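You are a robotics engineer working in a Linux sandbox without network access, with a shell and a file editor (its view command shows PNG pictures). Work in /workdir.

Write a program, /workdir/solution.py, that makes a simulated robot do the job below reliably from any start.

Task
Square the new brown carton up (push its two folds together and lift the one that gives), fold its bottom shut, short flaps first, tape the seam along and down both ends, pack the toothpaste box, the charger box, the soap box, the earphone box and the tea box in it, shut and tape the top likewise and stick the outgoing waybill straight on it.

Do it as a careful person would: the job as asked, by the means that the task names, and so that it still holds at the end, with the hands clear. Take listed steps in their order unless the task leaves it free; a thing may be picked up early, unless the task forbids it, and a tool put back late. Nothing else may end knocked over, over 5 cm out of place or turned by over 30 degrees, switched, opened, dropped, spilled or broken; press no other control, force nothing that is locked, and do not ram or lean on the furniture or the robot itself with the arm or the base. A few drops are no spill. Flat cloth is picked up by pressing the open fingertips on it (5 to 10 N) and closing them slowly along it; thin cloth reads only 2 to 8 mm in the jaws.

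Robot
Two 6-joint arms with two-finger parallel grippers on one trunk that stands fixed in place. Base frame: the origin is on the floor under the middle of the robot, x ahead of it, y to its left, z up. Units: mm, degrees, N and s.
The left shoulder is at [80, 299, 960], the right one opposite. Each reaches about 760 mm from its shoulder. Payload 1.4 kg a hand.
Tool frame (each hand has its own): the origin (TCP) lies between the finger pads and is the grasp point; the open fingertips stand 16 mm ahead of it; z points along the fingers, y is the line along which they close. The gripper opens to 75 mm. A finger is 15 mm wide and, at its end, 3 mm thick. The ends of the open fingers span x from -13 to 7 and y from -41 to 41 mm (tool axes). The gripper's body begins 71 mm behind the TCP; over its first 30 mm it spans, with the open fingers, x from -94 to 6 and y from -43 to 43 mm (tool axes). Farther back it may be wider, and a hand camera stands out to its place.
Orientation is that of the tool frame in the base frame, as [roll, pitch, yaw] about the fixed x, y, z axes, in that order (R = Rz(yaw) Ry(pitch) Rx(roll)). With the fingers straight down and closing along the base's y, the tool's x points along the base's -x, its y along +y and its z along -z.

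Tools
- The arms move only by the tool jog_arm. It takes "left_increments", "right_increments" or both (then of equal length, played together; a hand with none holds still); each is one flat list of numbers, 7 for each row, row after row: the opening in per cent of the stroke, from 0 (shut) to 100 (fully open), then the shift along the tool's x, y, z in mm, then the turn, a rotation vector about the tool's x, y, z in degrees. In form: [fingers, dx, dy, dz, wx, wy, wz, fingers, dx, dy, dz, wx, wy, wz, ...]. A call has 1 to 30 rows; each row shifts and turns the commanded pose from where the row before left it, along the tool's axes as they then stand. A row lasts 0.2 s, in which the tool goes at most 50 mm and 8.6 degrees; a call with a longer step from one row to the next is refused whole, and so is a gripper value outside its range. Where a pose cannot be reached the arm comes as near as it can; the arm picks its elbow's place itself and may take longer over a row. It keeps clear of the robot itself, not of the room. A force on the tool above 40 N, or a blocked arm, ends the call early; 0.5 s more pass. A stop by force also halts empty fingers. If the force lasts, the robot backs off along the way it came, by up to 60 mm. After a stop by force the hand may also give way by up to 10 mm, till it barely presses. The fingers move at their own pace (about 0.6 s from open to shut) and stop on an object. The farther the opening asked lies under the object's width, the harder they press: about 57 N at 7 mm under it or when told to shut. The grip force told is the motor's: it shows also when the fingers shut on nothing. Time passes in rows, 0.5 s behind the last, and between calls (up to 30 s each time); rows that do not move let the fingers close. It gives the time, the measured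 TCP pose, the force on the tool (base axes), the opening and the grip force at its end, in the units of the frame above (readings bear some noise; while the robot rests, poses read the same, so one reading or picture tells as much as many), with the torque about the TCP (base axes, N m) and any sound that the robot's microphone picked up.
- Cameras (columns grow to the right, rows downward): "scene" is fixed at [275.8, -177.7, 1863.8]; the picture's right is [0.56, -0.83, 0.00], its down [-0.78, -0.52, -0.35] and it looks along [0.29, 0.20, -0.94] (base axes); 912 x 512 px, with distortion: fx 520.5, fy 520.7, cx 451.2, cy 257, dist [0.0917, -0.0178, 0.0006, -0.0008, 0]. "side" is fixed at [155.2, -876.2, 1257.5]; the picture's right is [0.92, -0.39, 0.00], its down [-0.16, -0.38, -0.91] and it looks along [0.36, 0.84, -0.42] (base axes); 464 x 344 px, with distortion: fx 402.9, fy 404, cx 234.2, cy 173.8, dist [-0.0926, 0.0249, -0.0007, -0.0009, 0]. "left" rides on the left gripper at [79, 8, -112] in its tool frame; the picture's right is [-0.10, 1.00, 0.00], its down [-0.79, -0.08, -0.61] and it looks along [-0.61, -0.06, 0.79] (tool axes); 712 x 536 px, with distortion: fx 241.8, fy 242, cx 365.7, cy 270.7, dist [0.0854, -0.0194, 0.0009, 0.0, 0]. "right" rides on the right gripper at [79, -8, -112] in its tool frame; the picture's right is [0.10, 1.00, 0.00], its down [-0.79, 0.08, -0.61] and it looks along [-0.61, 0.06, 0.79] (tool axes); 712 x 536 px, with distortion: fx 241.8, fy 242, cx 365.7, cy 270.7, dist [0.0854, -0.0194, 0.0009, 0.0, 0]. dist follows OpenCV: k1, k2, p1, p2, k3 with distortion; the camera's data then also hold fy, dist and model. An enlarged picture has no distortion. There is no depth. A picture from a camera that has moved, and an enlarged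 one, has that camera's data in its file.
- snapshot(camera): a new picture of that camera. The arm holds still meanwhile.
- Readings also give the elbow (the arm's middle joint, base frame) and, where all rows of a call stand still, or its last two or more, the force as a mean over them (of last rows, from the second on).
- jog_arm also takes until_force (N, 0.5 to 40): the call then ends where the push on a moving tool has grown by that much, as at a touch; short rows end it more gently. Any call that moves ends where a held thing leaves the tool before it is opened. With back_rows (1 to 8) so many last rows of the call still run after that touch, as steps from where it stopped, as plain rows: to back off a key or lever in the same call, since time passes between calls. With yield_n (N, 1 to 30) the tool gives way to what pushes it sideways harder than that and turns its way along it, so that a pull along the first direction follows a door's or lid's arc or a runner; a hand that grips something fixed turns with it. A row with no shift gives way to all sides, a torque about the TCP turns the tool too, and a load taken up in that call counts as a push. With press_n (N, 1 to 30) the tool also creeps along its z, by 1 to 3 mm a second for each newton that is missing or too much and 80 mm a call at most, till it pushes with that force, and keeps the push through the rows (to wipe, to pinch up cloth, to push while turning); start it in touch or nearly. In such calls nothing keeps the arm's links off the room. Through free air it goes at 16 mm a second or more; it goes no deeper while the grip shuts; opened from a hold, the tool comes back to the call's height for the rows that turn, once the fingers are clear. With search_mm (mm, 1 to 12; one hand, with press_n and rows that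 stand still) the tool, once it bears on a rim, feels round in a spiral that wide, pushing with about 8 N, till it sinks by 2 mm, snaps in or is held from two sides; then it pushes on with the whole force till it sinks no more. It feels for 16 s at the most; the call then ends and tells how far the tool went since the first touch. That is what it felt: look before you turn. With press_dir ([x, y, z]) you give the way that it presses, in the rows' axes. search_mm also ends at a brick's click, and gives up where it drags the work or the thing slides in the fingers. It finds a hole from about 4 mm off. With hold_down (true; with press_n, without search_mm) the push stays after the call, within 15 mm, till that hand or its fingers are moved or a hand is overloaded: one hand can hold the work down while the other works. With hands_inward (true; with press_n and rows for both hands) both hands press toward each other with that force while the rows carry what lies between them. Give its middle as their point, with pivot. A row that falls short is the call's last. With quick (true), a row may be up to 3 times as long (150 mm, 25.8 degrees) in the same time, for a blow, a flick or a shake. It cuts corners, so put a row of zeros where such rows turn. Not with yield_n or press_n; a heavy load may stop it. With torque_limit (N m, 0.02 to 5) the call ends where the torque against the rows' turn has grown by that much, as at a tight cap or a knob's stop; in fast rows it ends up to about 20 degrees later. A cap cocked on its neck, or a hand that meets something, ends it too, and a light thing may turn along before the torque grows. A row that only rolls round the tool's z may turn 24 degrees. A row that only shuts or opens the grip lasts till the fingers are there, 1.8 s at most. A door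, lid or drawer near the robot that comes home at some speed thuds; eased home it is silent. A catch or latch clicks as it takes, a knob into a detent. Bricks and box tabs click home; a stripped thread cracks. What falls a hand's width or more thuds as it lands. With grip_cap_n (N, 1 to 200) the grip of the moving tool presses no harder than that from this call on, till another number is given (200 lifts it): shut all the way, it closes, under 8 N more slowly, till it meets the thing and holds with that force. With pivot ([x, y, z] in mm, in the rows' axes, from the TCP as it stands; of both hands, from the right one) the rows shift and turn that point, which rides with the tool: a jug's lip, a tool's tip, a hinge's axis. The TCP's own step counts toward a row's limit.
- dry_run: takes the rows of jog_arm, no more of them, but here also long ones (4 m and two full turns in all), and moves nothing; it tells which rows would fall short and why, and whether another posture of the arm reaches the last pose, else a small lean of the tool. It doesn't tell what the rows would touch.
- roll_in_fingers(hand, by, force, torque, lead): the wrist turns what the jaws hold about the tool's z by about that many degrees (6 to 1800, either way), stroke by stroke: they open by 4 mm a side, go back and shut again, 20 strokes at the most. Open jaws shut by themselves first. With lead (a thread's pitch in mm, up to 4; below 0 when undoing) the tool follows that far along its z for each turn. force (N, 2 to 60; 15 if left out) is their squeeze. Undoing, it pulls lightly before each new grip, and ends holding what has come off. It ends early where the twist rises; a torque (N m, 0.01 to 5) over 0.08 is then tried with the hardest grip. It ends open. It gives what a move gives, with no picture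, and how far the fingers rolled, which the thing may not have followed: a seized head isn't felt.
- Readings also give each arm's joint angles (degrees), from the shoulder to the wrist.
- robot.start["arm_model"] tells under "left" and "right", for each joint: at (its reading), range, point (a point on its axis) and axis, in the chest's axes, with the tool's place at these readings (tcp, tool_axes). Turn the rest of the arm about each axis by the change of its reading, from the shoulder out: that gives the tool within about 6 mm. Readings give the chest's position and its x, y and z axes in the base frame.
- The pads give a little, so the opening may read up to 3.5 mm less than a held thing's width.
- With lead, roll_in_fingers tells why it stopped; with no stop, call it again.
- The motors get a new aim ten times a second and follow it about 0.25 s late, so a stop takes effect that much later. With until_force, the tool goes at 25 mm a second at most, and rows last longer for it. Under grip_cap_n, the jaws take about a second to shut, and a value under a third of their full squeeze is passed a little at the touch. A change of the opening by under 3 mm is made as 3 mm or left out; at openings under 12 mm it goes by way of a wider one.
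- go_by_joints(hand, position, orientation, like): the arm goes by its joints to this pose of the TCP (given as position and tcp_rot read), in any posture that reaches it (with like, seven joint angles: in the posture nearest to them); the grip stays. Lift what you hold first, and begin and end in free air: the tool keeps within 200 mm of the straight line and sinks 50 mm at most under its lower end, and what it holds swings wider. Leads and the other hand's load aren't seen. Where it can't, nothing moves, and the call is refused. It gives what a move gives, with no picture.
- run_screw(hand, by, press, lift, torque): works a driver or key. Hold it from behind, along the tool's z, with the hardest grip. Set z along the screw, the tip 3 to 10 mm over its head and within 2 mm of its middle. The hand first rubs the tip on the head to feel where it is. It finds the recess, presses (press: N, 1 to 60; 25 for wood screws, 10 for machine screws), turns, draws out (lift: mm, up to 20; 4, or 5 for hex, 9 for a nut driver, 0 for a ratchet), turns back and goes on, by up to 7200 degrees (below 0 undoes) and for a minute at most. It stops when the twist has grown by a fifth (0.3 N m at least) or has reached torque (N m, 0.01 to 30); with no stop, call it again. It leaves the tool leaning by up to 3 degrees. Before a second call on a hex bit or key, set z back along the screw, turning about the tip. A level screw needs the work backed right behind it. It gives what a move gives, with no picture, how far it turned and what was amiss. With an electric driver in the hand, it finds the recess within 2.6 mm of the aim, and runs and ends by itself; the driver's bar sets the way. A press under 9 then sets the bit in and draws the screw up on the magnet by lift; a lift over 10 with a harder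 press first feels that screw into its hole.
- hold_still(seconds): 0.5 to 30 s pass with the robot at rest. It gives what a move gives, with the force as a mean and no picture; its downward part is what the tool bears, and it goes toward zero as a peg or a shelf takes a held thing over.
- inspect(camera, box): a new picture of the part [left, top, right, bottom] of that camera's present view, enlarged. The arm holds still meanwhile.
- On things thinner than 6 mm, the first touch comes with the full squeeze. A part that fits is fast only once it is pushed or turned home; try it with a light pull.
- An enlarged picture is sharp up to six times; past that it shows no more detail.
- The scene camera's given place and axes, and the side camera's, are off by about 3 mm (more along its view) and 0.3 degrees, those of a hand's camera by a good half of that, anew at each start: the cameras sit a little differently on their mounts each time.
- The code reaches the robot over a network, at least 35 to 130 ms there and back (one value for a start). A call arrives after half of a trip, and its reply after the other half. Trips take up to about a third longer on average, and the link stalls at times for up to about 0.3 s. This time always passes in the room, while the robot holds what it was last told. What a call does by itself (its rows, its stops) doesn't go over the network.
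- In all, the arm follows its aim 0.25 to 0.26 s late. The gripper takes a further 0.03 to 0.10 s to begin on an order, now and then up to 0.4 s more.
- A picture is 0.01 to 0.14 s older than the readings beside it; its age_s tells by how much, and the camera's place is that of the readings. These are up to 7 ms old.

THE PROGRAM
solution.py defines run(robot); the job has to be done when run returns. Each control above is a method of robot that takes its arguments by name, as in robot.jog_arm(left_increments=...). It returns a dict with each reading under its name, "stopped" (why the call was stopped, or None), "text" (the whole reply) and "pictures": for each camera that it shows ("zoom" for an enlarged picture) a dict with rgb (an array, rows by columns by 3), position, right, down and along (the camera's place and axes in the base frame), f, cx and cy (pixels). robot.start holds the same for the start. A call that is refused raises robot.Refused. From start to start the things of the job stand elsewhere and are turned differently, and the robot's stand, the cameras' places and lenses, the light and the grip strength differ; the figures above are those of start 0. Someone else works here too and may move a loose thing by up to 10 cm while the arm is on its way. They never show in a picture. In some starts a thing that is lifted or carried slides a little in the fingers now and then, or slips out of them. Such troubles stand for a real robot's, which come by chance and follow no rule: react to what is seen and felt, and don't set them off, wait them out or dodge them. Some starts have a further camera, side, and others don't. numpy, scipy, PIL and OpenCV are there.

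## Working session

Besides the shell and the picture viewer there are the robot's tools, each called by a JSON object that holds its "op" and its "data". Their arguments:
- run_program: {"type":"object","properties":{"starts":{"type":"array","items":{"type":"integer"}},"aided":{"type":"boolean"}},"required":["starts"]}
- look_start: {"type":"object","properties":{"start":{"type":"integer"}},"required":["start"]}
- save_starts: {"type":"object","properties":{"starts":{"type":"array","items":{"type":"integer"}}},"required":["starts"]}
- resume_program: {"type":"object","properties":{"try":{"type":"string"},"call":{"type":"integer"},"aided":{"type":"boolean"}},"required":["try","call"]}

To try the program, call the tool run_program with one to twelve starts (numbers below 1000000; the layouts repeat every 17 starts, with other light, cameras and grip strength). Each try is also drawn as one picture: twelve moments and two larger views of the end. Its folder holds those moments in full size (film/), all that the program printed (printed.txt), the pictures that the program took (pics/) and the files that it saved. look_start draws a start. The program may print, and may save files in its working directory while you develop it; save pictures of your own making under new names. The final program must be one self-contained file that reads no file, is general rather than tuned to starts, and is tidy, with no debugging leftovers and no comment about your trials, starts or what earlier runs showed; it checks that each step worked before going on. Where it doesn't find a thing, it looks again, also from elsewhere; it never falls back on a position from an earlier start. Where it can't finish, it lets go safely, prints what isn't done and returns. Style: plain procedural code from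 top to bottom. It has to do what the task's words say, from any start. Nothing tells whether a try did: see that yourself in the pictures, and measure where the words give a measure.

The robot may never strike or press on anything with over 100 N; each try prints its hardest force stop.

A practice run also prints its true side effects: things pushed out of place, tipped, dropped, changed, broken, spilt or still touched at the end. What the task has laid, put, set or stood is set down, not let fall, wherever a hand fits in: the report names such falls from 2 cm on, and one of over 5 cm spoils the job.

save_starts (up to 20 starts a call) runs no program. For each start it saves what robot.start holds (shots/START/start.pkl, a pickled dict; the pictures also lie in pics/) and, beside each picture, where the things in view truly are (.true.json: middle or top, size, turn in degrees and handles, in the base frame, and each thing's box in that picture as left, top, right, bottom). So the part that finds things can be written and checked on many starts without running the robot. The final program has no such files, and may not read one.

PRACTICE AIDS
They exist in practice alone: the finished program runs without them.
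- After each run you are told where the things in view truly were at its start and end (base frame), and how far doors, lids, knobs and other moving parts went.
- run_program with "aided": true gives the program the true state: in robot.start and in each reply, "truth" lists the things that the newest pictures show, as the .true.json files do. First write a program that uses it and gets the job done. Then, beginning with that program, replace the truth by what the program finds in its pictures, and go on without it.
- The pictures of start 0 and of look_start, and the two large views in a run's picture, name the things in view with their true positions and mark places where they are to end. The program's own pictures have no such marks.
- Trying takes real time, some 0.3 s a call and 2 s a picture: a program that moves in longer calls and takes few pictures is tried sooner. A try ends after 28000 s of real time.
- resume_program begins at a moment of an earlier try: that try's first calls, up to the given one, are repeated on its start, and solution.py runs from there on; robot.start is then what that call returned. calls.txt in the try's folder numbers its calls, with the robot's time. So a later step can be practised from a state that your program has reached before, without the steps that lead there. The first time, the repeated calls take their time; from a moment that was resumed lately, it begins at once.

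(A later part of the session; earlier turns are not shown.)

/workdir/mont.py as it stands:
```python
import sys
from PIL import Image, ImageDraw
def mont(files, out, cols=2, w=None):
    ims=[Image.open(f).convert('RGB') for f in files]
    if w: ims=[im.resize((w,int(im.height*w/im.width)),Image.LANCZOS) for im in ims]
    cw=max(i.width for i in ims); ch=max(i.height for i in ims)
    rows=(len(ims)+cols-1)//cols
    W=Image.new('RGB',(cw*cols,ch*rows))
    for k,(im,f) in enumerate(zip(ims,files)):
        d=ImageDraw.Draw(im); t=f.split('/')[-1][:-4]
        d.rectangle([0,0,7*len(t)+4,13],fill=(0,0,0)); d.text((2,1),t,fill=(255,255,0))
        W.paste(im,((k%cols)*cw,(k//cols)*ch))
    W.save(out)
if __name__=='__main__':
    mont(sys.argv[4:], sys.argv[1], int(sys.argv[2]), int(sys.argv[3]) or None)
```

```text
truly, parts that move: new brown carton left bottom flap turns from 90 (shut) to 0 (open) degrees: 0 at the start, 0 to 150.5 on the way, 89.7 at the end; new brown carton left wall turns from 90 (shut) to 0 (open) degrees: 2 at the start, 2 to 108.4 on the way, 89.3 at the end; new brown carton front bottom flap turns from 90 (shut) to 0 (open) degrees: 0 at the start, 0 to 90.4 on the way, 90 at the end; new brown carton left top flap turns from 90 (shut) to 0 (open) degrees: 0 at the start, -1.3 to 138.8 on the way, 90 at the end; new brown carton front top flap turns from 90 (shut) to 0 (open) degrees: 0 at the start, -10.7 to 90.3 on the way, 90.3 at the end; door lever turns from 0 (shut) to 40 (open) degrees: -0 at the start, -0 to -0 on the way, -0 at the end; new brown carton right bottom flap turns from 90 (shut) to 0 (open) degrees: -0 at the start, -0.1 to 144.8 on the way, 89.7 at the end; new brown carton back bottom flap turns from 90 (shut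) to 0 (open) degrees: 0 at the start, -10 to 90.4 on the way, 90 at the end
STEP 21 stick the waybill on | cuts 2 retries 7 | Done.

start 48: the program ran to its end; ended at 1700 s after 1364 calls; force stops 0; side effects: none; picture: runs/113_start48/film.png
truly, at the start (base frame, mm): new brown carton middle [400.0, 110.0, 752.0], turned -90.0 degrees; toothpaste box middle [300.0, 350.0, 767.0], turned -87.0 degrees; new brown carton inside top [355.0, 110.0, 828.0], turned -90.0 degrees; charger box middle [580.0, 115.0, 767.0], turned 153.0 degrees; soap box middle [403.0, 390.0, 765.0], turned 5.0 degrees; earphone box middle [608.0, 253.0, 764.0], turned -71.0 degrees; tea box middle [545.0, 479.0, 770.0], turned 30.0 degrees; outgoing waybill middle [390.0, -405.0, 825.0], turned -90.0 degrees; new brown carton back bottom flap middle [311.0, -40.0, 761.0], turned to 0.0 degrees (shut 90.0, open 0.0); new brown carton right bottom flap middle [315.0, -75.0, 754.0], turned to -0.0 degrees (shut 90.0, open 0.0); new brown carton back wall middle [400.0, -40.0, 761.0], turned to 178.0 degrees (shut 90.0, open 0.0); new brown carton right wall middle [400.0, -75.0, 754.0], turned to 2.0 degrees (shut 90.0, open 0.0); new brown carton front bottom flap middle [311.0, 110.0, 752.0], turned to 0.0 degrees (shut 90.0, open 0.0); new brown carton left bottom flap middle [315.0, 145.0, 758.0], turned to 0.0 degrees (shut 90.0, open 0.0); new brown carton back top flap middle [489.0, -40.0, 761.0], turned to 0.0 degrees (shut 90.0, open 0.0); new brown carton left wall middle [400.0, 145.0, 758.0], turned to 2.0 degrees (shut 90.0, open 0.0)
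truly, at the end (base frame, mm): new brown carton middle [474.0, -7.0, 802.0], turned -115.0 degrees; tea box middle [427.0, -6.0, 811.0], turned -113.0 degrees; outgoing waybill middle [439.0, 10.0, 855.0], turned -23.0 degrees; label feeder middle [426.0, -405.0, 787.0], turned -90.0 degrees; new brown carton right wall middle [357.0, -76.0, 802.0], turned to 90.2 degrees (shut 90.0, open 0.0); new brown carton back wall middle [334.0, 58.0, 802.0], turned to 89.8 degrees (shut 90.0, open 0.0); new brown carton right top flap middle [374.0, -41.0, 849.0], turned to 90.0 degrees (shut 90.0, open 0.0); new brown carton back top flap middle [369.0, 42.0, 853.0], turned to 89.8 degrees (shut 90.0, open 0.0); blue tape gun middle [445.0, -247.0, 779.0], turned 10.0 degrees; new brown carton left top flap middle [435.0, 93.0, 849.0], turned to 90.0 degrees (shut 90.0, open 0.0); new brown carton left wall middle [451.0, 128.0, 802.0], turned to 90.2 degrees (shut 90.0, open 0.0); new brown carton front top flap middle [439.0, 9.0, 853.0], turned to 90.3 degrees (shut 90.0, open 0.0)
truly, parts that move: new brown carton back bottom flap turns from 90 (shut) to 0 (open) degrees: 0 at the start, -9 to 90.4 on the way, 90 at the end; new brown carton right bottom flap turns from 90 (shut) to 0 (open) degrees: -0 at the start, -0 to 144.1 on the way, 89.7 at the end; new brown carton back wall turns from 90 (shut) to 0 (open) degrees: 178 at the start, 45 to 178 on the way, 89.8 at the end; new brown carton right wall turns from 90 (shut) to 0 (open) degrees: 2 at the start, 2 to 135 on the way, 90.2 at the end; new brown carton front bottom flap turns from 90 (shut) to 0 (open) degrees: 0 at the start, 0 to 90.4 on the way, 90 at the end; new brown carton left bottom flap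 turns from 90 (shut) to 0 (open) degrees: 0 at the start, 0 to 149.8 on the way, 89.7 at the end; new brown carton back top flap turns from 90 (shut) to 0 (open) degrees: 0 at the start, -0.4 to 90.3 on the way, 89.8 at the end; new brown carton left wall turns from 90 (shut) to 0 (open) degrees: 2 at the start, 2 to 113.5 on the way, 90.2 at the end
STEP 21 stick the waybill on | cuts 1 retries 1 | Done.

start 49: the program ran to its end; ended at 1621 s after 1286 calls; force stops 0; side effects: none; picture: runs/113_start49/film.png
truly, at the start (base frame, mm): new brown carton middle [382.0, 56.0, 752.0], turned -83.0 degrees; toothpaste box middle [326.0, 326.0, 767.0], turned -137.0 degrees; new brown carton inside top [338.0, 51.0, 828.0], turned -83.0 degrees; charger box middle [459.0, 268.0, 767.0], turned 134.0 degrees; soap box middle [463.0, 440.0, 765.0], turned 146.0 degrees; earphone box middle [587.0, 210.0, 764.0], turned -173.0 degrees; tea box middle [592.0, 393.0, 770.0], turned 4.0 degrees; outgoing waybill middle [456.0, -478.0, 825.0], turned -85.0 degrees; new brown carton back bottom flap middle [311.0, -103.0, 761.0], turned to 0.0 degrees (shut 90.0, open 0.0); new brown carton right bottom flap middle [319.0, -137.0, 754.0], turned to -0.0 degrees (shut 90.0, open 0.0); new brown carton front bottom flap middle [294.0, 46.0, 752.0], turned to 0.0 degrees (shut 90.0, open 0.0); new brown carton back wall middle [400.0, -93.0, 761.0], turned to 178.0 degrees (shut 90.0, open 0.0); new brown carton left bottom flap middle [294.0, 81.0, 758.0], turned to 0.0 degrees (shut 90.0, open 0.0); new brown carton right wall middle [404.0, -128.0, 754.0], turned to 2.0 degrees (shut 90.0, open 0.0); new brown carton left wall middle [378.0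, 91.0, 758.0], turned to 2.0 degrees (shut 90.0, open 0.0); new brown carton back top flap middle [488.0, -83.0, 761.0], turned to 0.0 degrees (shut 90.0, open 0.0)
truly, at the end (base frame, mm): new brown carton middle [473.0, -50.0, 802.0], turned -125.0 degrees; tea box middle [424.0, -47.0, 811.0], turned -125.0 degrees; outgoing waybill middle [439.0, -31.0, 855.0], turned -35.0 degrees; door lever middle [89.0, 522.0, 1021.0], turned to -0.0 degrees (shut 0.0, open 40.0); new brown carton right wall middle [345.0, -98.0, 802.0], turned to 88.8 degrees (shut 90.0, open 0.0); new brown carton right top flap middle [366.0, -66.0, 849.0], turned to 90.0 degrees (shut 90.0, open 0.0); blue tape gun middle [441.0, -287.0, 779.0], turned 17.0 degrees; new brown carton back wall middle [346.0, 37.0, 802.0], turned to 91.2 degrees (shut 90.0, open 0.0); new brown carton back top flap middle [377.0, 15.0, 853.0], turned to 89.9 degrees (shut 90.0, open 0.0); new brown carton left top flap middle [453.0, 53.0, 849.0], turned to 90.8 degrees (shut 90.0, open 0.0); new brown carton front top flap middle [442.0, -28.0, 853.0], turned to 90.3 degrees (shut 90.0, open 0.0); new brown carton left wall middle [474.0, 85.0, 802.0], turned to 88.8 degrees (shut 90.0, open 0.0); label feeder middle [492.0, -475.0, 787.0], turned -85.0 degrees
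truly, parts that move: new brown carton back bottom flap turns from 90 (shut) to 0 (open) degrees: 0 at the start, -10.6 to 90.4 on the way, 90 at the end; new brown carton right bottom flap turns from 90 (shut) to 0 (open) degrees: -0 at the start, -0.2 to 145.5 on the way, 89.7 at the end; new brown carton front bottom flap turns from 90 (shut) to 0 (open) degrees: 0 at the start, -0.1 to 90.4 on the way, 90 at the end; new brown carton back wall turns from 90 (shut) to 0 (open) degrees: 178 at the start, 45 to 178 on the way, 91.2 at the end; new brown carton left bottom flap turns from 90 (shut) to 0 (open) degrees: 0 at the start, 0 to 149.4 on the way, 89.7 at the end; new brown carton right wall turns from 90 (shut) to 0 (open) degrees: 2 at the start, 2 to 135 on the way, 88.8 at the end; new brown carton left wall turns from 90 (shut) to 0 (open) degrees: 2 at the start, 2 to 109.3 on the way, 88.8 at the end; new brown carton back top flap turns from 90 (shut) to 0 (open) degrees: 0 at the start, -3.6 to 90.3 on the way, 89.9 at the end
STEP 21 stick the waybill on | cuts 1 retries 0 | Done.

start 50: the program ran to its end; ended at 1109 s after 989 calls; force stops 0; side effects: none; picture: runs/113_start50/film.png
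truly, at the start (base frame, mm): new brown carton middle [500.0, 110.0, 752.0], turned -90.0 degrees; toothpaste box middle [378.0, 442.0, 767.0], turned -103.0 degrees; new brown carton inside top [455.0, 110.0, 828.0], turned -90.0 degrees; charger box middle [420.0, 312.0, 767.0], turned 28.0 degrees; soap box middle [568.0, 400.0, 765.0], turned 120.0 degrees; earphone box middle [683.0, 219.0, 764.0], turned 124.0 degrees; tea box middle [666.0, 398.0, 770.0], turned -55.0 degrees; outgoing waybill middle [490.0, -405.0, 825.0], turned -90.0 degrees; new brown carton left bottom flap middle [415.0, 145.0, 758.0], turned to 0.0 degrees (shut 90.0, open 0.0); new brown carton back bottom flap middle [411.0, -40.0, 761.0], turned to 0.0 degrees (shut 90.0, open 0.0); new brown carton right bottom flap middle [415.0, -75.0, 754.0], turned to -0.0 degrees (shut 90.0, open 0.0); new brown carton front bottom flap middle [411.0, 110.0, 752.0], turned to 0.0 degrees (shut 90.0, open 0.0); new brown carton left wall middle [500.0, 145.0, 758.0], turned to 2.0 degrees (shut 90.0, open 0.0); new brown carton back wall middle [500.0, -40.0, 761.0], turned to 178.0 degrees (shut 90.0, open 0.0); new brown carton right wall middle [500.0, -75.0, 754.0], turned to 2.0 degrees (shut 90.0, open 0.0); new brown carton left top flap middle [585.0, 145.0, 758.0], turned to 0.0 degrees (shut 90.0, open 0.0)
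truly, at the end (base frame, mm): new brown carton middle [396.0, -46.0, 876.0], turned -53.0 degrees; toothpaste box middle [378.0, 442.0, 767.0], turned -103.0 degrees; new brown carton inside top [458.0, 0.0, 921.0], turned -53.0 degrees; charger box middle [420.0, 312.0, 767.0], turned 28.0 degrees; soap box middle [568.0, 400.0, 765.0], turned 120.0 degrees; earphone box middle [683.0, 219.0, 764.0], turned 124.0 degrees; tea box middle [666.0, 398.0, 770.0], turned -55.0 degrees; outgoing waybill middle [490.0, -405.0, 825.0], turned -90.0 degrees; door lever middle [189.0, 572.0, 1021.0], turned to -0.0 degrees (shut 0.0, open 40.0); new brown carton left wall middle [393.0, 87.0, 876.0], turned to 87.4 degrees (shut 90.0, open 0.0); blue tape gun middle [437.0, -319.0, 779.0], turned 47.0 degrees; new brown carton left bottom flap middle [415.0, 55.0, 923.0], turned to 90.3 degrees (shut 90.0, open 0.0); new brown carton front bottom flap middle [427.0, -23.0, 927.0], turned to 90.3 degrees (shut 90.0, open 0.0); new brown carton left top flap middle [393.0, 87.0, 792.0], turned to 0.9 degrees (shut 90.0, open 0.0); new brown carton front top flap middle [396.0, -46.0, 788.0], turned to -0.3 degrees (shut 90.0, open 0.0); new brown carton right bottom flap middle [505.0, -61.0, 923.0], turned to 90.2 degrees (shut 90.0, open 0.0)
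truly, parts that move: new brown carton left bottom flap turns from 90 (shut) to 0 (open) degrees: 0 at the start, 0 to 150.1 on the way, 90.3 at the end; new brown carton back bottom flap turns from 90 (shut) to 0 (open) degrees: 0 at the start, -10.2 to 90.3 on the way, 90.3 at the end; new brown carton right bottom flap turns from 90 (shut) to 0 (open) degrees: -0 at the start, -0.6 to 146.8 on the way, 90.2 at the end; new brown carton front bottom flap turns from 90 (shut) to 0 (open) degrees: 0 at the start, 0 to 90.3 on the way, 90.3 at the end; new brown carton left wall turns from 90 (shut) to 0 (open) degrees: 2 at the start, 2 to 110 on the way, 87.4 at the end; new brown carton back wall turns from 90 (shut) to 0 (open) degrees: 178 at the start, 45 to 178 on the way, 92.6 at the end; new brown carton right wall turns from 90 (shut) to 0 (open) degrees: 2 at the start, 2 to 135 on the way, 87.4 at the end; new brown carton left top flap turns from 90 (shut) to 0 (open) degrees: 0 at the start, 0 to 5.4 on the way, 0.9 at the end
STEP 8 tape the bottom | cuts 7 retries 20 | Stopped: the gun cannot be gripped.

start 57: the program ran to its end; ended at 931 s after 775 calls; force stops 0; side effects: none; picture: runs/113_start57/film.png
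truly, at the start (base frame, mm): new brown carton middle [407.0, 63.0, 752.0], turned -73.0 degrees; toothpaste box middle [563.0, 280.0, 767.0], turned -107.0 degrees; new brown carton inside top [364.0, 50.0, 828.0], turned -73.0 degrees; charger box middle [656.0, 434.0, 767.0], turned 131.0 degrees; soap box middle [689.0, 286.0, 765.0], turned 119.0 degrees; earphone box middle [406.0, 430.0, 764.0], turned 159.0 degrees; tea box middle [399.0, 265.0, 770.0], turned -89.0 degrees; outgoing waybill middle [353.0, -494.0, 825.0], turned -83.0 degrees; new brown carton front bottom flap middle [322.0, 37.0, 752.0], turned to 0.0 degrees (shut 90.0, open 0.0); new brown carton back bottom flap middle [365.0, -106.0, 761.0], turned to 0.0 degrees (shut 90.0, open 0.0); new brown carton left bottom flap middle [315.0, 72.0, 758.0], turned to 0.0 degrees (shut 90.0, open 0.0); new brown carton right bottom flap middle [379.0, -139.0, 754.0], turned to -0.0 degrees (shut 90.0, open 0.0); new brown carton left wall middle [397.0, 96.0, 758.0], turned to 2.0 degrees (shut 90.0, open 0.0); new brown carton back wall middle [450.0, -81.0, 761.0], turned to 178.0 degrees (shut 90.0, open 0.0); new brown carton left top flap middle [478.0, 121.0, 758.0], turned to 0.0 degrees (shut 90.0, open 0.0); new brown carton right wall middle [460.0, -114.0, 754.0], turned to 2.0 degrees (shut 90.0, open 0.0)
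truly, at the end (base frame, mm): new brown carton middle [465.0, 9.0, 802.0], turned -39.0 degrees; toothpaste box middle [458.0, -39.0, 774.0], turned 142.0 degrees; new brown carton inside top [417.0, -51.0, 758.0], turned -39.0 degrees; charger box middle [659.0, 434.0, 767.0], turned 131.0 degrees; soap box middle [689.0, 286.0, 765.0], turned 119.0 degrees; earphone box middle [406.0, 430.0, 764.0], turned 159.0 degrees; tea box middle [349.0, 343.0, 770.0], turned -89.0 degrees; outgoing waybill middle [353.0, -494.0, 825.0], turned -83.0 degrees; door lever middle [139.0, 522.0, 1021.0], turned to -0.0 degrees (shut 0.0, open 40.0); new brown carton back top flap middle [370.0, -111.0, 891.0], turned to 0.8 degrees (shut 90.0, open 0.0); new brown carton back wall middle [369.0, -111.0, 802.0], turned to 90.4 degrees (shut 90.0, open 0.0); new brown carton left top flap middle [330.0, 18.0, 887.0], turned to 1.0 degrees (shut 90.0, open 0.0); label feeder middle [388.0, -490.0, 787.0], turned -83.0 degrees; new brown carton left wall middle [329.0, 19.0, 802.0], turned to 89.6 degrees (shut 90.0, open 0.0); new brown carton right top flap middle [505.0, -121.0, 887.0], turned to -0.0 degrees (shut 90.0, open 0.0); new brown carton back bottom flap middle [393.0, -82.0, 752.0], turned to 90.1 degrees (shut 90.0, open 0.0)
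truly, parts that move: new brown carton front bottom flap turns from 90 (shut) to 0 (open) degrees: 0 at the start, 0 to 90.4 on the way, 90.2 at the end; new brown carton back bottom flap turns from 90 (shut) to 0 (open) degrees: 0 at the start, -10.8 to 90.3 on the way, 90.1 at the end; new brown carton left bottom flap turns from 90 (shut) to 0 (open) degrees: 0 at the start, -1 to 150.1 on the way, 89.9 at the end; new brown carton right bottom flap turns from 90 (shut) to 0 (open) degrees: -0 at the start, -0.1 to 145.6 on the way, 89.9 at the end; new brown carton left wall turns from 90 (shut) to 0 (open) degrees: 2 at the start, 2 to 108.2 on the way, 89.6 at the end; new brown carton back wall turns from 90 (shut) to 0 (open) degrees: 178 at the start, 45 to 178 on the way, 90.4 at the end; new brown carton left top flap turns from 90 (shut) to 0 (open) degrees: 0 at the start, 0 to 5.5 on the way, 1 at the end; new brown carton right wall turns from 90 (shut) to 0 (open) degrees: 2 at the start, 2 to 135 on the way, 89.6 at the end
STEP 12 pack the charger box | cuts 0 retries 4 | Stopped: the fingertips meet nothing.
```

```bash
cd /workdir && cat > dg.py <<'E'
import sys,glob,re
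for d in sorted(glob.glob('runs/%s_start*'%sys.argv[1])):
    if len(sys.argv)>2 and d.split('start')[1] not in sys.argv[2:]:continue
    step='';out=[];last=None;n=0
    for i,l in enumerate(open(d+'/log.txt')):
        if l.startswith('STEP'):step=l.split()[1]
        if l.startswith(('again','cut short','Stopped','Traceback')):
            t=l.strip().split('Not done')[0][:150]
            if (step,t)==last:n+=1;continue
            if n:out[-1]+=f' x{n+1}'
            n=0;last=(step,t);out.append(f'  [{step}] L{i+1} {t}')
    print(d);print('\n'.join(out))
E
python3 dg.py 113
```

```text
runs/113_start42
  [1] L16 cut short: 11 ["right hand out of reach, approached as far as the arm can: row 1 (row 1: the arm can't take that pose from this posture; short by 0.0 
  [11] L219 again pick
  [19] L376 cut short: 43 ['left hand out of reach, approached as far as the arm can: row 11 (row 11: the arm would meet the other arm; short by 6.0 mm and 0.0 de
  [19] L377 again: an arm does not get where it should
  [19] L405 cut short: 38 ['left hand out of reach, approached as far as the arm can: row 11 (row 11: the arm would meet the other arm; short by 4.0 mm and 0.0 de
  [19] L406 again: an arm does not get where it should
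  [19] L434 cut short: 40 ['left hand out of reach, approached as far as the arm can: row 11 (row 11: the arm would meet the other arm; short by 6.0 mm and 0.0 de
  [19] L435 again: an arm does not get where it should
  [19] L463 cut short: 39 ['left hand out of reach, approached as far as the arm can: row 11 (row 11: the arm would meet the other arm; short by 5.0 mm and 0.0 de
  [19] L464 again: an arm does not get where it should
  [19] L465 Stopped: an arm does not get where it should. 
runs/113_start43
  [8] L191 cut short: 168 stopped in row 2 (right hand): the force on the tool passed its limit at 40 N (the readings are from after the stop); the commanded pos
  [8] L192 again: stopped in row 2 (right hand): the force on the tool passed its limit at 40 N (the readings are from after the stop); the commanded pose is now
  [8] L193 cut short: 136 stopped in row 3 (right hand): the force on the tool passed its limit at 41 N (the readings are from after the stop); the commanded pos
  [8] L194 again: stopped in row 3 (right hand): the force on the tool passed its limit at 41 N (the readings are from after the stop); the commanded pose is now
  [8] L200 again: no room to hold the gun x2
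  [8] L206 Stopped: no room to hold the gun. 
runs/113_start44
  [10] L213 again: no room to pinch the flap x4
  [10] L226 Stopped: no room to pinch the flap. 
runs/113_start45
  [3] L32 again push x2
  [11] L237 again pick
runs/113_start46
  [12] L244 again pick x3
  [12] L263 cut short: 5 stopped in row 6 (left hand): the held thing left the tool; the commanded pose is now the measured one
  [12] L264 again: stopped in row 6 (left hand): the held thing left the tool; the commanded pose is now the measured one
  [12] L275 again pick x6
  [12] L301 again: the charger box cannot be gripped
  [12] L310 again pick x6
  [12] L339 again: the charger box cannot be gripped
  [12] L350 again pick x6
  [12] L380 again: the charger box cannot be gripped
  [12] L381 Stopped: the charger box cannot be gripped. 
runs/113_start47
  [12] L246 again pick
  [12] L254 again: no room to enter the carton
  [12] L262 again pick
  [13] L281 again pick
  [13] L284 again: no room to pack a box
  [13] L291 again pick
  [16] L371 cut short: 29 stopped in row 1 (left hand): the arm was blocked; the commanded pose is now the measured one
  [16] L372 again: stopped in row 1 (left hand): the arm was blocked; the commanded pose is now the measured one
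  [16] L373 cut short: 12 ['left hand out of reach, approached as far as the arm can: row 17 (row 17: joint 4 at its end (1 is at the shoulder); short by 15.0 mm 
runs/113_start48
  [15] L289 again pick
  [20] L436 cut short: 2 ['left hand out of reach, approached as far as the arm can: row 12 (row 12: joint 4 at its end (1 is at the shoulder); short by 4.0 mm an
runs/113_start49
  [10] L211 cut short: 24 ["right hand out of reach, approached as far as the arm can: row 21 (row 21: the arm would meet the robot's body; short by 5.0 mm and 1.
runs/113_start50
  [6] L96 cut short: 8 stopped in row 2 (left hand): the arm was blocked; the commanded pose is now the measured one
  [6] L97 again: stopped in row 2 (left hand): the arm was blocked; the commanded pose is now the measured one
  [6] L118 cut short: 8 stopped in row 1 (left hand): the arm was blocked; the commanded pose is now the measured one
  [6] L119 again: stopped in row 1 (left hand): the arm was blocked; the commanded pose is now the measured one
  [6] L120 cut short: 5 ['left hand out of reach, approached as far as the arm can: row 13 (row 13: joint 4 at its end (1 is at the shoulder); short by 3.0 mm an
  [6] L144 cut short: 4 stopped in row 1 (left hand): the arm was blocked; the commanded pose is now the measured one
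  [6] L145 again: stopped in row 1 (left hand): the arm was blocked; the commanded pose is now the measured one
  [6] L146 cut short: 2 ['left hand out of reach, approached as far as the arm can: row 15 (row 15: joint 4 at its end (1 is at the shoulder); short by 3.0 mm an
  [8] L208 again, moved
  [8] L214 cut short: 23 stopped in row 4 (left hand): the arm was blocked (hand on something outside); the commanded pose is now the measured one
  [8] L215 again: stopped in row 4 (left hand): the arm was blocked (hand on something outside); the commanded pose is now the measured one
  [8] L216 cut short: 45 ['left hand out of reach, approached as far as the arm can: row 11 (row 11: joint 4 at its end (1 is at the shoulder); short by 13.0 mm 
  [8] L244 again: the left arm cannot reach [507.  57. 990.]
  [8] L251 again pick x6
  [8] L277 again: the gun cannot be gripped
  [8] L284 again pick x6
  [8] L310 again: the gun cannot be gripped
  [8] L311 Stopped: the gun cannot be gripped. 
runs/113_start57
  [12] L239 again: the fingertips meet nothing x4
  [12] L261 Stopped: the fingertips meet nothing. 
```

```bash
cd /workdir && for s in 42 43 44 45 46 47 48 49 50 57; do echo $s $(grep -h alike runs/113_start$s/log.txt | awk '{printf "%s ",$2}'); done; echo; sed -n 236,275p runs/113_start46/log.txt | cut -c1-170
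```

```text
42 0.81 0.78 0.94 0.91 0.98 0.93 0.98 0.93 0.94 0.75 0.94 0.94 0.98 0.91 0.94 0.92 0.94 0.92 0.94 0.91 0.93 0.92
43 0.96 0.92 0.95 0.93 0.92 0.89
44 0.82 0.78 0.92 0.81 0.93 0.93
45 0.74 0.43 0.96 0.93 0.24 0.91 0.88 0.95 0.8 0.96 0.87 0.87 0.71 0.96 0.92 0.95 0.94 0.67 0.86
46 0.77 0.85 0.95 0.96 0.92 0.93 0.87 0.91 0.97 0.91 0.96 0.95 0.78 0.0
47 0.8 0.64 0.92 0.87 0.94 0.92 0.97 0.91 0.95 0.85 0.97 0.9 0.96 0.74 0.07 0.86 0.0 0.93 0.84 0.85 0.72 0.97 0.96 0.87 0.81 0.95 0.93 0.65 0.89
48 0.85 0.81 0.97 0.84 0.95 0.93 0.98 0.92 0.97 0.91 0.96 0.87 0.98 0.93 0.95 0.92 0.92 0.0 0.92 0.0 0.98 0.91 0.94 0.93 0.69 0.79
49 0.79 0.76 0.96 0.93 0.9 0.91 0.97 0.93 0.97 0.96 0.93 0.94 0.94 0.82 0.92 0.82 0.96 0.88 0.96 0.93 0.7 0.71
50 0.82 0.8 0.95 0.87 0.91 0.79 0.85 0.84 0.84 0.85 0.85 0.85 0.85 0.85 0.85 0.85 0.85 0.84
57 0.78 0.81 0.96 0.92 0.94 0.93 0.96 0.94

saved s12 at 903.2
STEP 12 pack the charger box
  near charger box 0.3 [-53. -89.] 28
  near charger box 0.4 [-12. -15.] -5
  near charger box 0.38 [3. 2.] -12
  near charger box 0.61 [3. 1.] -1
fetch a box 12 (0, 84)
  near charger box 0.27 [  17. -103.] -70
again pick
  near charger box 0.32 [ 106. -128.] 86
  near charger box 0.4 [-12. -14.] -5
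fetch a box 12 (0, 292)
  near charger box 0.36 [-28.  -6.] 87
again pick
  near charger box 0.43 [-10.  -1.] 93
  near charger box 0.59 [3. 1.] 0
fetch a box 12 (0, 84)
  near charger box 0.26 [  15. -107.] -70
again pick
  near charger box 0.32 [ 106. -128.] 86
  near charger box 0.4 [-13. -14.] -4
  near charger box 0.67 [2. 1.] 0
fetch a box 12 (0, 84)
  near charger box 0.27 [  16. -104.] -68
  alike 0.96 198.0
  alike 0.95 179.0
  gap 51.8 [-3.4  0.3  0.2]
cut short: 5 stopped in row 6 (left hand): the held thing left the tool; the commanded pose is now the measured one
again: stopped in row 6 (left hand): the held thing left the tool; the commanded pose is now the measured one
  found [404. -49.] 140.8 88.0 [ 0.  0.  0.  0. 90. 90. 90. 90.] 0.99
rest th 88.5 [406 -48 802] az 141 xz -0 Z [  0   0 100] fl [1 0 1 0] [-6  0  2] [1 1 5] give 2 8
  near charger box 0.26 [ -15. -101.] -75
  near charger box 0.4 [-13. -14.] -4
  near charger box 0.4 [-4. -2.] -88
  near charger box 0.4 [-4. 24.] 18
  near charger box 0.28 [ -7. -99.] 1
  near charger box 0.45 [-32. -16.] 84
fetch a box 5 (0, 66)
  near charger box 0.36 [25. 23.] 9
again pick
```

```bash
cd /workdir && ls runs/113_start46/ runs/113_start46/pics | head -30; ls runs/113_start46/pics | wc -l; awk '$2>903 && $2<1000' runs/113_start46/calls.txt | grep -v jog_arm | head -40
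```

```text
runs/113_start46/:
calls.txt
edge.pkl
film
film.png
gun.pkl
log.txt
pics
printed.txt
s1.pkl
s10.pkl
s11.pkl
s12.pkl
s2.pkl
s3.pkl
s4.pkl
s5.pkl
s6.pkl
s7.pkl
s8.pkl
s9.pkl
solution.py
trace.txt

runs/113_start46/pics:
000_left.json
000_left.png
000_right.json
000_right.png
000_scene.json
806
692 903.3 s inspect
693 903.6 s snapshot
694 903.7 s snapshot
696 907.1 s hold_still
697 907.2 s snapshot
699 909.8 s snapshot
701 912.9 s hold_still
702 913.0 s snapshot
704 918.6 s hold_still
705 918.7 s snapshot
707 923.0 s hold_still
708 923.2 s snapshot
710 927.5 s snapshot
712 932.7 s hold_still
713 932.8 s snapshot
715 936.5 s hold_still
716 936.6 s snapshot
717 936.7 s snapshot
720 941.1 s hold_still
721 941.2 s snapshot
723 944.9 s snapshot
725 950.5 s hold_still
726 950.6 s snapshot
728 955.4 s hold_still
729 955.5 s snapshot
730 955.7 s snapshot
733 961.6 s hold_still
734 961.8 s snapshot
736 965.8 s snapshot
738 971.2 s hold_still
739 971.3 s snapshot
741 975.0 s hold_still
742 975.1 s snapshot
743 975.2 s snapshot
746 979.5 s hold_still
747 979.6 s snapshot
749 983.2 s snapshot
751 988.8 s hold_still
752 988.9 s snapshot
754 993.1 s snapshot
```

```bash
cd /workdir && ls runs/113_start46/pics | grep png | sed -n '330,345p' | tr '\n' ' '; ls runs/113_start46/pics | grep png | tail -3
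```

```text
790_left.png 793_left.png 794_scene.png 798_left.png 803_left.png 817_zoom.png 818_scene.png 819_side.png 822_left.png 824_scene.png 827_right.png 830_left.png 833_left.png 835_scene.png 838_left.png 840_scene.png 992_scene.png
996_left.png
998_scene.png
```

```bash
cd /workdir && cd runs/113_start46/pics && ls | grep -E '^(69[5-9]|70[0-9]|71[0-9]).*png' | tr '\n' ' '; cd /workdir; python3 mont.py view/m.png 3 600 runs/113_start46/pics/{697_left,699_scene,705_left,708_left,713_left,716_left}.png
```

```text
698_left.png 706_scene.png 707_side.png 716_scene.png 717_side.png Traceback (most recent call last):
  File "/workdir/mont.py", line 15, in <module>
    mont(sys.argv[4:], sys.argv[1], int(sys.argv[2]), int(sys.argv[3]) or None)
    ~~~~^^^^^^^^^^^^^^^^^^^^^^^^^^^^^^^^^^^^^^^^^^^^^^^^^^^^^^^^^^^^^^^^^^^^^^^
  File "/workdir/mont.py", line 4, in mont
    ims=[Image.open(f).convert('RGB') for f in files]
         ~~~~~~~~~~^^^
    fp = builtins.open(filename, "rb")
FileNotFoundError: [Errno 2] No such file or directory: 'runs/113_start46/pics/697_left.png'
```

```bash
cd /workdir && cat > pk.py <<'E'
import sys,os,glob
def pics(run):
    L=[l.split() for l in open(f'/workdir/runs/{run}/calls.txt')]
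    C=[float(l[1]) for l in L if l[-1] in('snapshot','inspect')]
    P=sorted((f for f in os.listdir(f'/workdir/runs/{run}/pics') if f.endswith('png') and not f.startswith('000')),key=lambda f:int(f.split('_')[0]))
    return C,P
if __name__=='__main__':
    C,P=pics(sys.argv[1]);print(len(C),len(P))
    print(*[f'{t}:{p[:-4]}' for t,p in zip(C,P) if float(sys.argv[2])<=t<=float(sys.argv[3])])
E
python3 pk.py 113_start46 903 1000; cat runs/113_start46/pics/698_left.json | head -c 600
```

```text
399 399
903.3:725_zoom 903.6:726_scene 903.7:727_side 907.2:730_left 909.8:732_scene 913.0:735_right 918.7:738_left 923.2:741_left 927.5:743_scene 932.8:746_left 936.6:749_left 936.7:750_scene 941.2:754_left 944.9:756_scene 950.6:759_left 955.5:762_left 955.7:763_scene 961.8:767_left 965.8:769_scene 971.3:772_left 975.1:775_left 975.2:776_scene 979.6:780_left 983.2:782_scene 988.9:785_left 993.1:787_scene 998.5:790_left
{"position": [534.2, 224.5, 851.4], "right": [-0.9977, 0.0641, 0.0235], "down": [0.0529, 0.5074, 0.8602], "along": [0.0433, 0.8594, -0.5095], "f": 241.8, "cx": 365.7, "cy": 270.7, "fy": 242.0, "dist": [0.0854, -0.0194, 0.0009, 0.0, 0], "model": "radial", "age_s": 0.013}
```

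```bash
cd /workdir && python3 mont.py view/m.png 3 600 runs/113_start46/pics/{730_left,732_scene,738_left,741_left,746_left,749_left}.png
```

```text
(no output)
```

View /workdir/view/m.png

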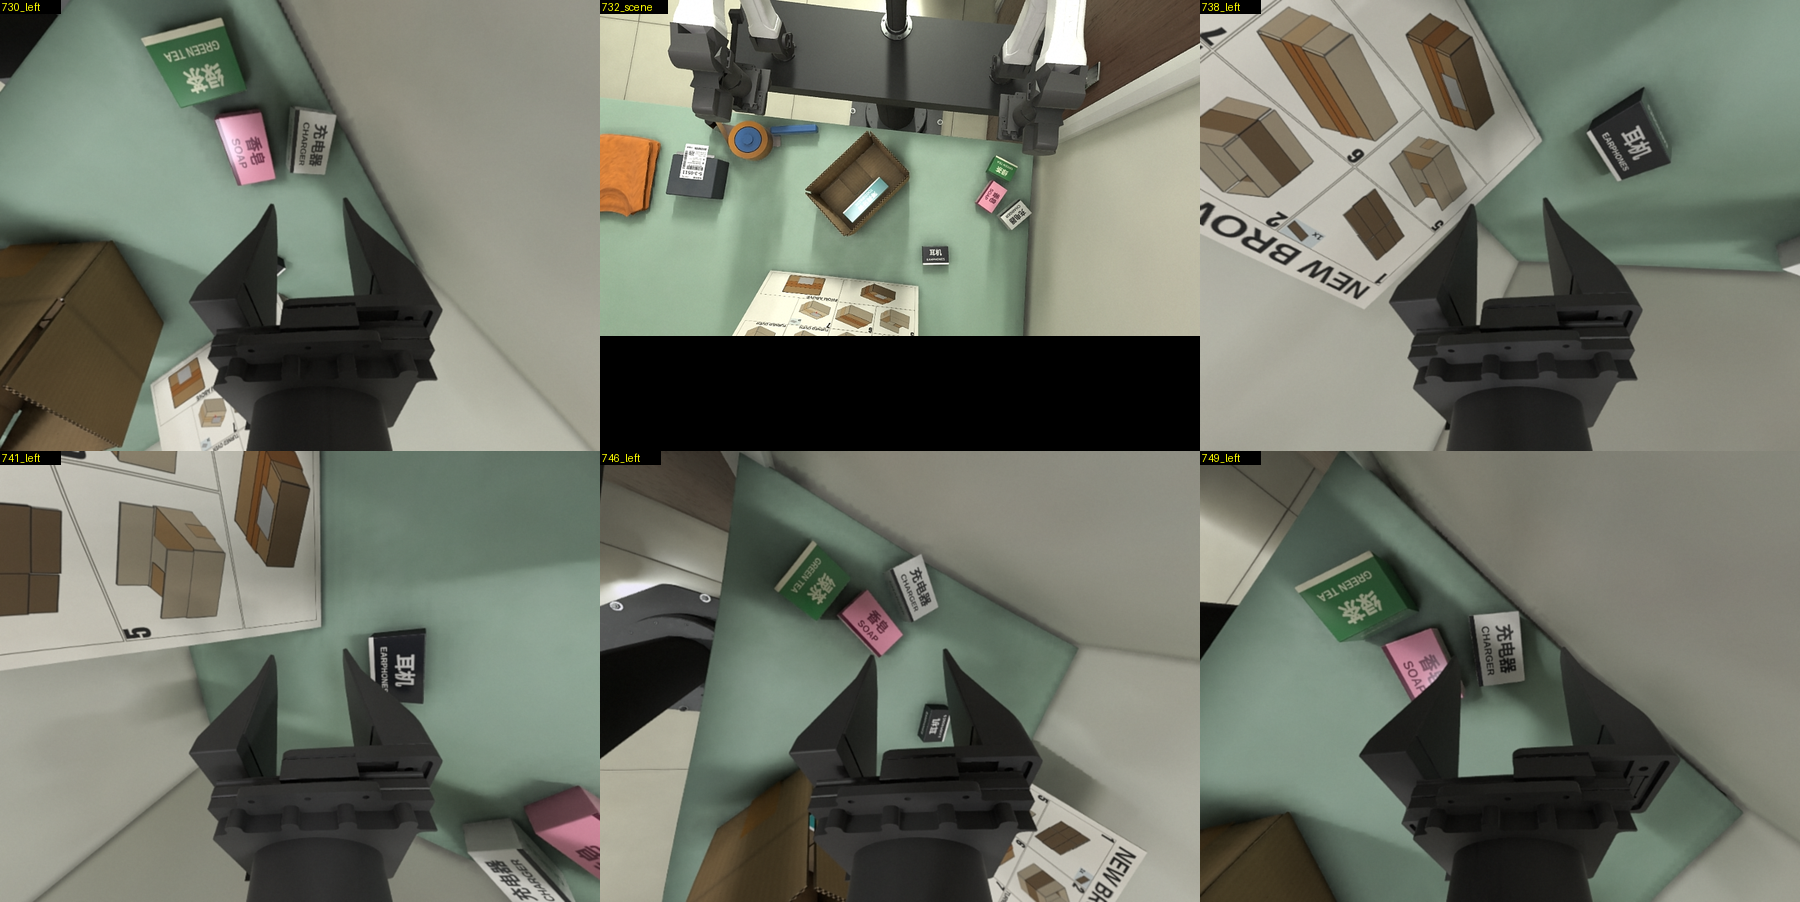

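```bash
cd /workdir && python3 - <<'E'
import glob,re,collections
D=collections.defaultdict(list)
for f in sorted(glob.glob('runs/11[13]_start*/log.txt')):
    if 'start46' in f: continue
    for l in open(f):
        m=re.match(r'  near (\D+) ([\d.]+) \[\s*(\S+)\s+(\S+?)\s*\] (\S+)',l)
        if m:D[m[1]].append((float(m[2]),abs(float(m[3]))+abs(float(m[4]))+abs(float(m[5]))>25,f[5:16]))
for k,v in D.items():
    v.sort();print(k,len(v),[f"{s}{'!' if b else ''}" for s,b,_ in v[:14]],'med',v[len(v)//2][0],'jumps',[(s,f[-2:]) for s,b,f in v if b])
E
sed -n 238,295p runs/113_start47/log.txt | cut -c1-150
```

```text
gun 131 ['0.02', '0.03!', '0.03!', '0.03!', '0.03!', '0.03!', '0.03!', '0.14!', '0.15', '0.34!', '0.35', '0.35!', '0.36', '0.37'] med 0.54 jumps [(0.03, '34'), (0.03, '35'), (0.03, '36'), (0.03, '37'), (0.03, '38'), (0.03, '40'), (0.14, '41'), (0.34, '40'), (0.35, '40'), (0.63, '47'), (0.64, '50')]
toothpaste box 33 ['0.37!', '0.41', '0.46!', '0.46!', '0.48', '0.48!', '0.49!', '0.5', '0.51', '0.54', '0.55!', '0.56', '0.56', '0.56'] med 0.58 jumps [(0.37, '38'), (0.46, '45'), (0.46, '45'), (0.48, '42'), (0.49, '42'), (0.55, '45')]
charger box 50 ['0.13!', '0.15!', '0.29!', '0.38', '0.41!', '0.43!', '0.44', '0.44!', '0.45!', '0.51!', '0.52', '0.52', '0.52', '0.57'] med 0.69 jumps [(0.13, '34'), (0.15, '34'), (0.29, '34'), (0.41, '47'), (0.43, '47'), (0.44, '47'), (0.45, '47'), (0.51, '38')]
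soap box 35 ['0.3!', '0.34!', '0.39', '0.41!', '0.43', '0.47', '0.49', '0.55', '0.58', '0.59', '0.59', '0.59!', '0.6', '0.6'] med 0.63 jumps [(0.3, '34'), (0.34, '38'), (0.41, '37'), (0.59, '37'), (0.73, '47')]
earphone box 30 ['0.13!', '0.41!', '0.43!', '0.58', '0.6', '0.63', '0.64', '0.65', '0.65', '0.66', '0.68', '0.69', '0.69', '0.69'] med 0.71 jumps [(0.13, '34'), (0.41, '34'), (0.43, '34')]
tea box 35 ['0.13!', '0.27!', '0.41', '0.46!', '0.47', '0.5', '0.51', '0.53', '0.53!', '0.54', '0.56', '0.58', '0.62', '0.62'] med 0.63 jumps [(0.13, '34'), (0.27, '34'), (0.46, '34'), (0.53, '38'), (0.67, '38')]
feeder 8 ['0.59', '0.6', '0.61', '0.63', '0.63', '0.66', '0.66', '0.67'] med 0.63 jumps []
  near charger box 0.52 [-1. -0.] 0
  alike 0.95 177.0
  alike 0.85 90.0
  gap 53.0 [-1.   0.  -0.1]
put a box down 30 195
  near charger box 0.45 [-12. -11.] 91
pack a box 0 (0, 329)
  near charger box 0.43 [  9. -10.] -85
again pick
  near charger box 0.44 [13. -3.] -2
  near charger box 0.7 [-3. -0.] -1
pack a box 0 (0, 329)
  near charger box 0.69 [ 3. -1.] 1
  alike 0.97 210.0
  alike 0.9 138.0
  gap 51.4 [-0.3  1.2 -0.4]
again: no room to enter the carton
  found [407. -48.] 140.6 90.9 [ 0.  0.  0.  0. 90. 90. 90. 90.] 1.0
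rest th 91.1 [409 -51 802] az 140 xz -0 Z [  0   1 100] fl [1 0 1 0] [ 1 -1  1] [-1  1  1] give 5 5
  near charger box 0.41 [ -1. -25.] -2
  near charger box 0.73 [-4. -2.] 0
  near charger box 0.71 [ 1. -0.] 0
pack a box 0 (0, 351)
  near charger box 0.44 [  2. -27.] 2
again pick
  near charger box 0.77 [ 1. -0.] 0
pack a box 0 (0, 351)
  near charger box 0.52 [  1. -15.] 1
  alike 0.96 147.0
  alike 0.74 111.0
  gap 51.4 [1.  0.5 1.5]
above th 91.1 [409 -51 802] az 140 xz -0 Z [  0   0 100] fl [1 0 1 0] [ 1 -1  1] [5 4 0] give 11 3
in th 91.1 [409 -51 803] az 140 xz -0 Z [  0   0 100] fl [0 0 1 0] [-1  0 28] [5 4 0] give 40 3
out th 91.1 [409 -51 802] az 140 xz -0 Z [  0   0 100] fl [2 0 1 0] [ 3  0 -1] [5 4 0] give 3 3
  found [407. -48.] 140.4 90.9 [ 0.  0.  0.  0. 90. 90. 90. 90.] 1.0
rest th 91.1 [409 -51 802] az 140 xz -0 Z [  0   1 100] fl [2 0 1 0] [0 0 1] [0 2 1] give 6 5
saved s13 at 1036.0
STEP 13 pack the soap box
  near soap box 0.76 [-3.  3.] -1
  near soap box 0.75 [-1.  3.] 0
pack a box 8 (1, 347)
  near soap box 0.68 [ 1. -1.] 0
  alike 0.07 225.0
again pick
  near soap box 0.73 [ 75. -23.] 0
pack a box -22 (0, 347)
again: no room to pack a box
  found [407. -48.] 140.4 90.6 [ 0.  0.  0.  0. 90. 90. 90. 90.] 1.0
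rest th 91.1 [409 -51 802] az 140 xz -0 Z [  0   1 100] fl [2 0 1 0] [-1  0  0] [-2  2  0] give 4 3
  near soap box 0.75 [-0.  1.] 1
  near soap box 0.77 [0. 2.] 0
fetch a box 12 (0, 45)
  near soap box 0.49 [-13.  -9.] -1
again pick
  near soap box 0.77 [ 0. -2.] 0
fetch a box 12 (0, 45)
  near soap box 0.47 [-13.  -7.] -1
  alike 0.86 128.0
```

```bash
cd /workdir && grep -n "drag_nearer" runs/113_start57/trace.txt | head -16 | cut -c1-150; sed -n 233,240p runs/113_start57/log.txt | cut -c1-150; grep -h "  touch" runs/113_*/log.txt | tr -d "{}'" | sed 's/np.float64//g;s/touch//' | tr '\n' ';'
```

```text
377:819.0 travel<drag_nearer<bring_near l at [645 440 805] off [-1 -3 -4] give 12 F [ 6 -1 -2] gap 0.0
378:819.8 settle<drag_nearer<bring_near l at [646 442 810] off [ 0 -1  1] give 9 F [ 4  0 -2] gap 0.0
379:820.6 settle<drag_nearer<bring_near l at [644 443 807] off [-2  0 -2] give 8 F [2 0 1] gap 0.0
380:821.3 settle<drag_nearer<bring_near l at [647 443 811] off [1 1 2] give 5 F [-2 -1 -1] gap 0.0
381:822.1 settle<drag_nearer<bring_near l at [647 443 810] off [1 0 1] give 4 F [ 0 -1  1] gap 0.0
382:823.5 follow<touch_down<drag_nearer l at [650 443 800] off [4 1 9] give 6 F [-5  0  2] gap 0.0
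383:824.2 follow<touch_down<drag_nearer l at [651 443 798] off [ 5  1 10] give 7 F [-4  0  3] gap 0.0
384:825.0 follow<touch_down<drag_nearer l at [650 443 794] off [4 1 9] give 6 F [-3 -1  3] gap 0.0
385:825.8 follow<touch_down<drag_nearer l at [650 444 793] off [ 4  1 11] give 7 F [-3  0  3] gap 0.0
386:826.5 follow<touch_down<drag_nearer l at [649 444 788] off [4 1 9] give 6 F [-3 -1  3] gap 0.0
387:827.3 follow<touch_down<drag_nearer l at [650 443 786] off [ 4  1 10] give 6 F [-3  0  3] gap 0.0
388:828.1 follow<touch_down<drag_nearer l at [650 443 784] off [ 4  1 11] give 7 F [-4 -1  2] gap 0.0
389:828.9 follow<touch_down<drag_nearer l at [652 444 784] off [ 6  1 14] give 10 F [1 0 0] gap 0.0
390:829.7 follow<touch_down<drag_nearer l at [653 444 783] off [ 7  1 16] give 12 F [-5  0  3] gap 0.0
400:851.3 travel<drag_nearer<bring_near l at [647 437 805] off [ 0 -2 -4] give 9 F [ 6  0 -2] gap 0.0
401:852.0 settle<drag_nearer<bring_near l at [646 439 807] off [-1 -1 -2] give 8 F [ 4  0 -4] gap 0.0
saved s12 at 806.7
STEP 12 pack the charger box
  near charger box 0.71 [-0.  5.] 0
  near charger box 0.71 [-0.  4.] 0
drag a box 68 4
press on a box 27 68
again: the fingertips meet nothing
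  found [412. -47.] 141.1 91.3 [ 0.  0.  0.  0. 90. 90. 90. 90.] 1.0
   left: (3.8), right: (-0.4);   left: (4.2);   left: (-0.5), right: (-2.0);   left: (-0.5);   left: (3.8), right: (-0.3);   left: (3.3);   left: (5.6), right: (0.1);   left: (4.7), right: (-0.1);   left: (5.9), right: (-0.0);   left: (6.5);   left: (3.1), right: (-0.5);   left: (2.6);   left: (2.8), right: (-0.4);   left: (2.4);   left: (4.5), right: (-0.6);   left: (3.7);   left: (3.1), right: (-0.8);   left: (2.7);   left: (4.9), right: (-0.5);   left: (4.7);   left: (1.5), right: (1.4);   left: (1.8);
```

```bash
cd /workdir && sed -n 150,206p runs/113_start43/log.txt | cut -c1-190
```

```text
  roll [-125.    6.  -51.] 0
  roll [-121.    6.  -50.] 0
  roll [-121.    5.  -34.] 0
  roll [-122.    5.  -17.] 0
  roll [-123.    5.    2.] 0
  roll [-115.    4.   11.] 0
  roll [-110.    4.   15.] 0
  roll [-98.   7.  16.] 2
  roll [-95.   8.  14.] 3
  roll [-93.   9.  12.] 4
  roll [-80.   5.  12.] 8
  roll [-55.   5.  12.] 12
  roll [-31.   6.  13.] 17
first part th 90.1 [393 -58 875] az 148 xz 0 Z [  0   0 100] fl [92 92 90 90] [-11   6 -10] [-1 -1  0] give 116 37
hold the lid 42 676
  roll [-8.  6. 13.] 25
  roll [18.  6. 13.] 31
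  roll [44.  4. 13.] 37
  roll [70.  6. 12.] 43
  roll [93.  5. 12.] 49
second part th 90.2 [392 -59 875] az 148 xz 0 Z [  0   0 100] fl [92 92 53 90] [-3  2 -6] [ 1 -1  0] give 59 32
saved edge at 658.4
  roll [110.   2.  15.] 52
  roll [121.   1.  11.] 52
  roll [138.   1.   9.] 54
  roll [144.  -0.   0.] 54
  roll [142.   3. -13.] 54
  roll [131.   3. -11.] 54
  roll [123.   5. -12.] 54
  roll [120.   7. -12.] 54
  roll [120.   2. -23.] 54
  roll [120.   2. -40.] 54
  roll [120.   2. -51.] 54
  roll [121.   2. -61.] 54
far wall th 92.4 [395 -61 875] az 148 xz 0 Z [  0   0 100] fl [91 89 53 84] [-5  2 -5] [1 3 3] give 68 30
  roll [127.   4. -62.] 54
  roll [152.   8. -56.] 45
  roll [186.   9. -27.] 35
  roll [200.  10.   7.] 30
  roll [201.   8.  42.] 30
cut th 91.9 [395 -62 876] az 149 xz 0 Z [  0   0 100] fl [91 89 53 53] [-3  0  3] [-3 -2 -8] give 7 43
cut short: 168 stopped in row 2 (right hand): the force on the tool passed its limit at 40 N (the readings are from after the stop); the commanded pose is now the measured one
again: stopped in row 2 (right hand): the force on the tool passed its limit at 40 N (the readings are from after the stop); the commanded pose is now the measured one
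cut short: 136 stopped in row 3 (right hand): the force on the tool passed its limit at 41 N (the readings are from after the stop); the commanded pose is now the measured one
again: stopped in row 3 (right hand): the force on the tool passed its limit at 41 N (the readings are from after the stop); the commanded pose is now the measured one
  found [ 427. -122.] 120.5 84.5 [90. 90. 90. 90.  0.  0.  0.  0.] 0.49
  found [ 491. -140.] -154.4 87.4 [90. 90. 90. 90.  0.  0.  0.  0.] 0.91
rest th 87.5 [ 499 -134  876] az -154 xz -0 Z [  0   0 100] fl [91 89 54 48] [ 1 -2  0] [0 0 1] give 7 3
  near gun 0.59 [  1. -12.] 5
hold the gun -82 5
again: no room to hold the gun
  found [ 491. -141.] -154.2 87.5 [90. 90. 90. 90.  0.  0.  0.  0.] 0.97
rest th 87.5 [ 499 -134  876] az -154 xz -0 Z [  0   0 100] fl [91 89 54 48] [ 1 -2  0] [-2 -1  2] give 7 4
  near gun 0.58 [ 1. -3.] 0
hold the gun -82 5
again: no room to hold the gun
Stopped: no room to hold the gun. Not done: tape the bottom; lay the carton on its side; stand it on its bottom; pack the toothpaste box; pack the charger box; pack the soap box; pack the ea
```

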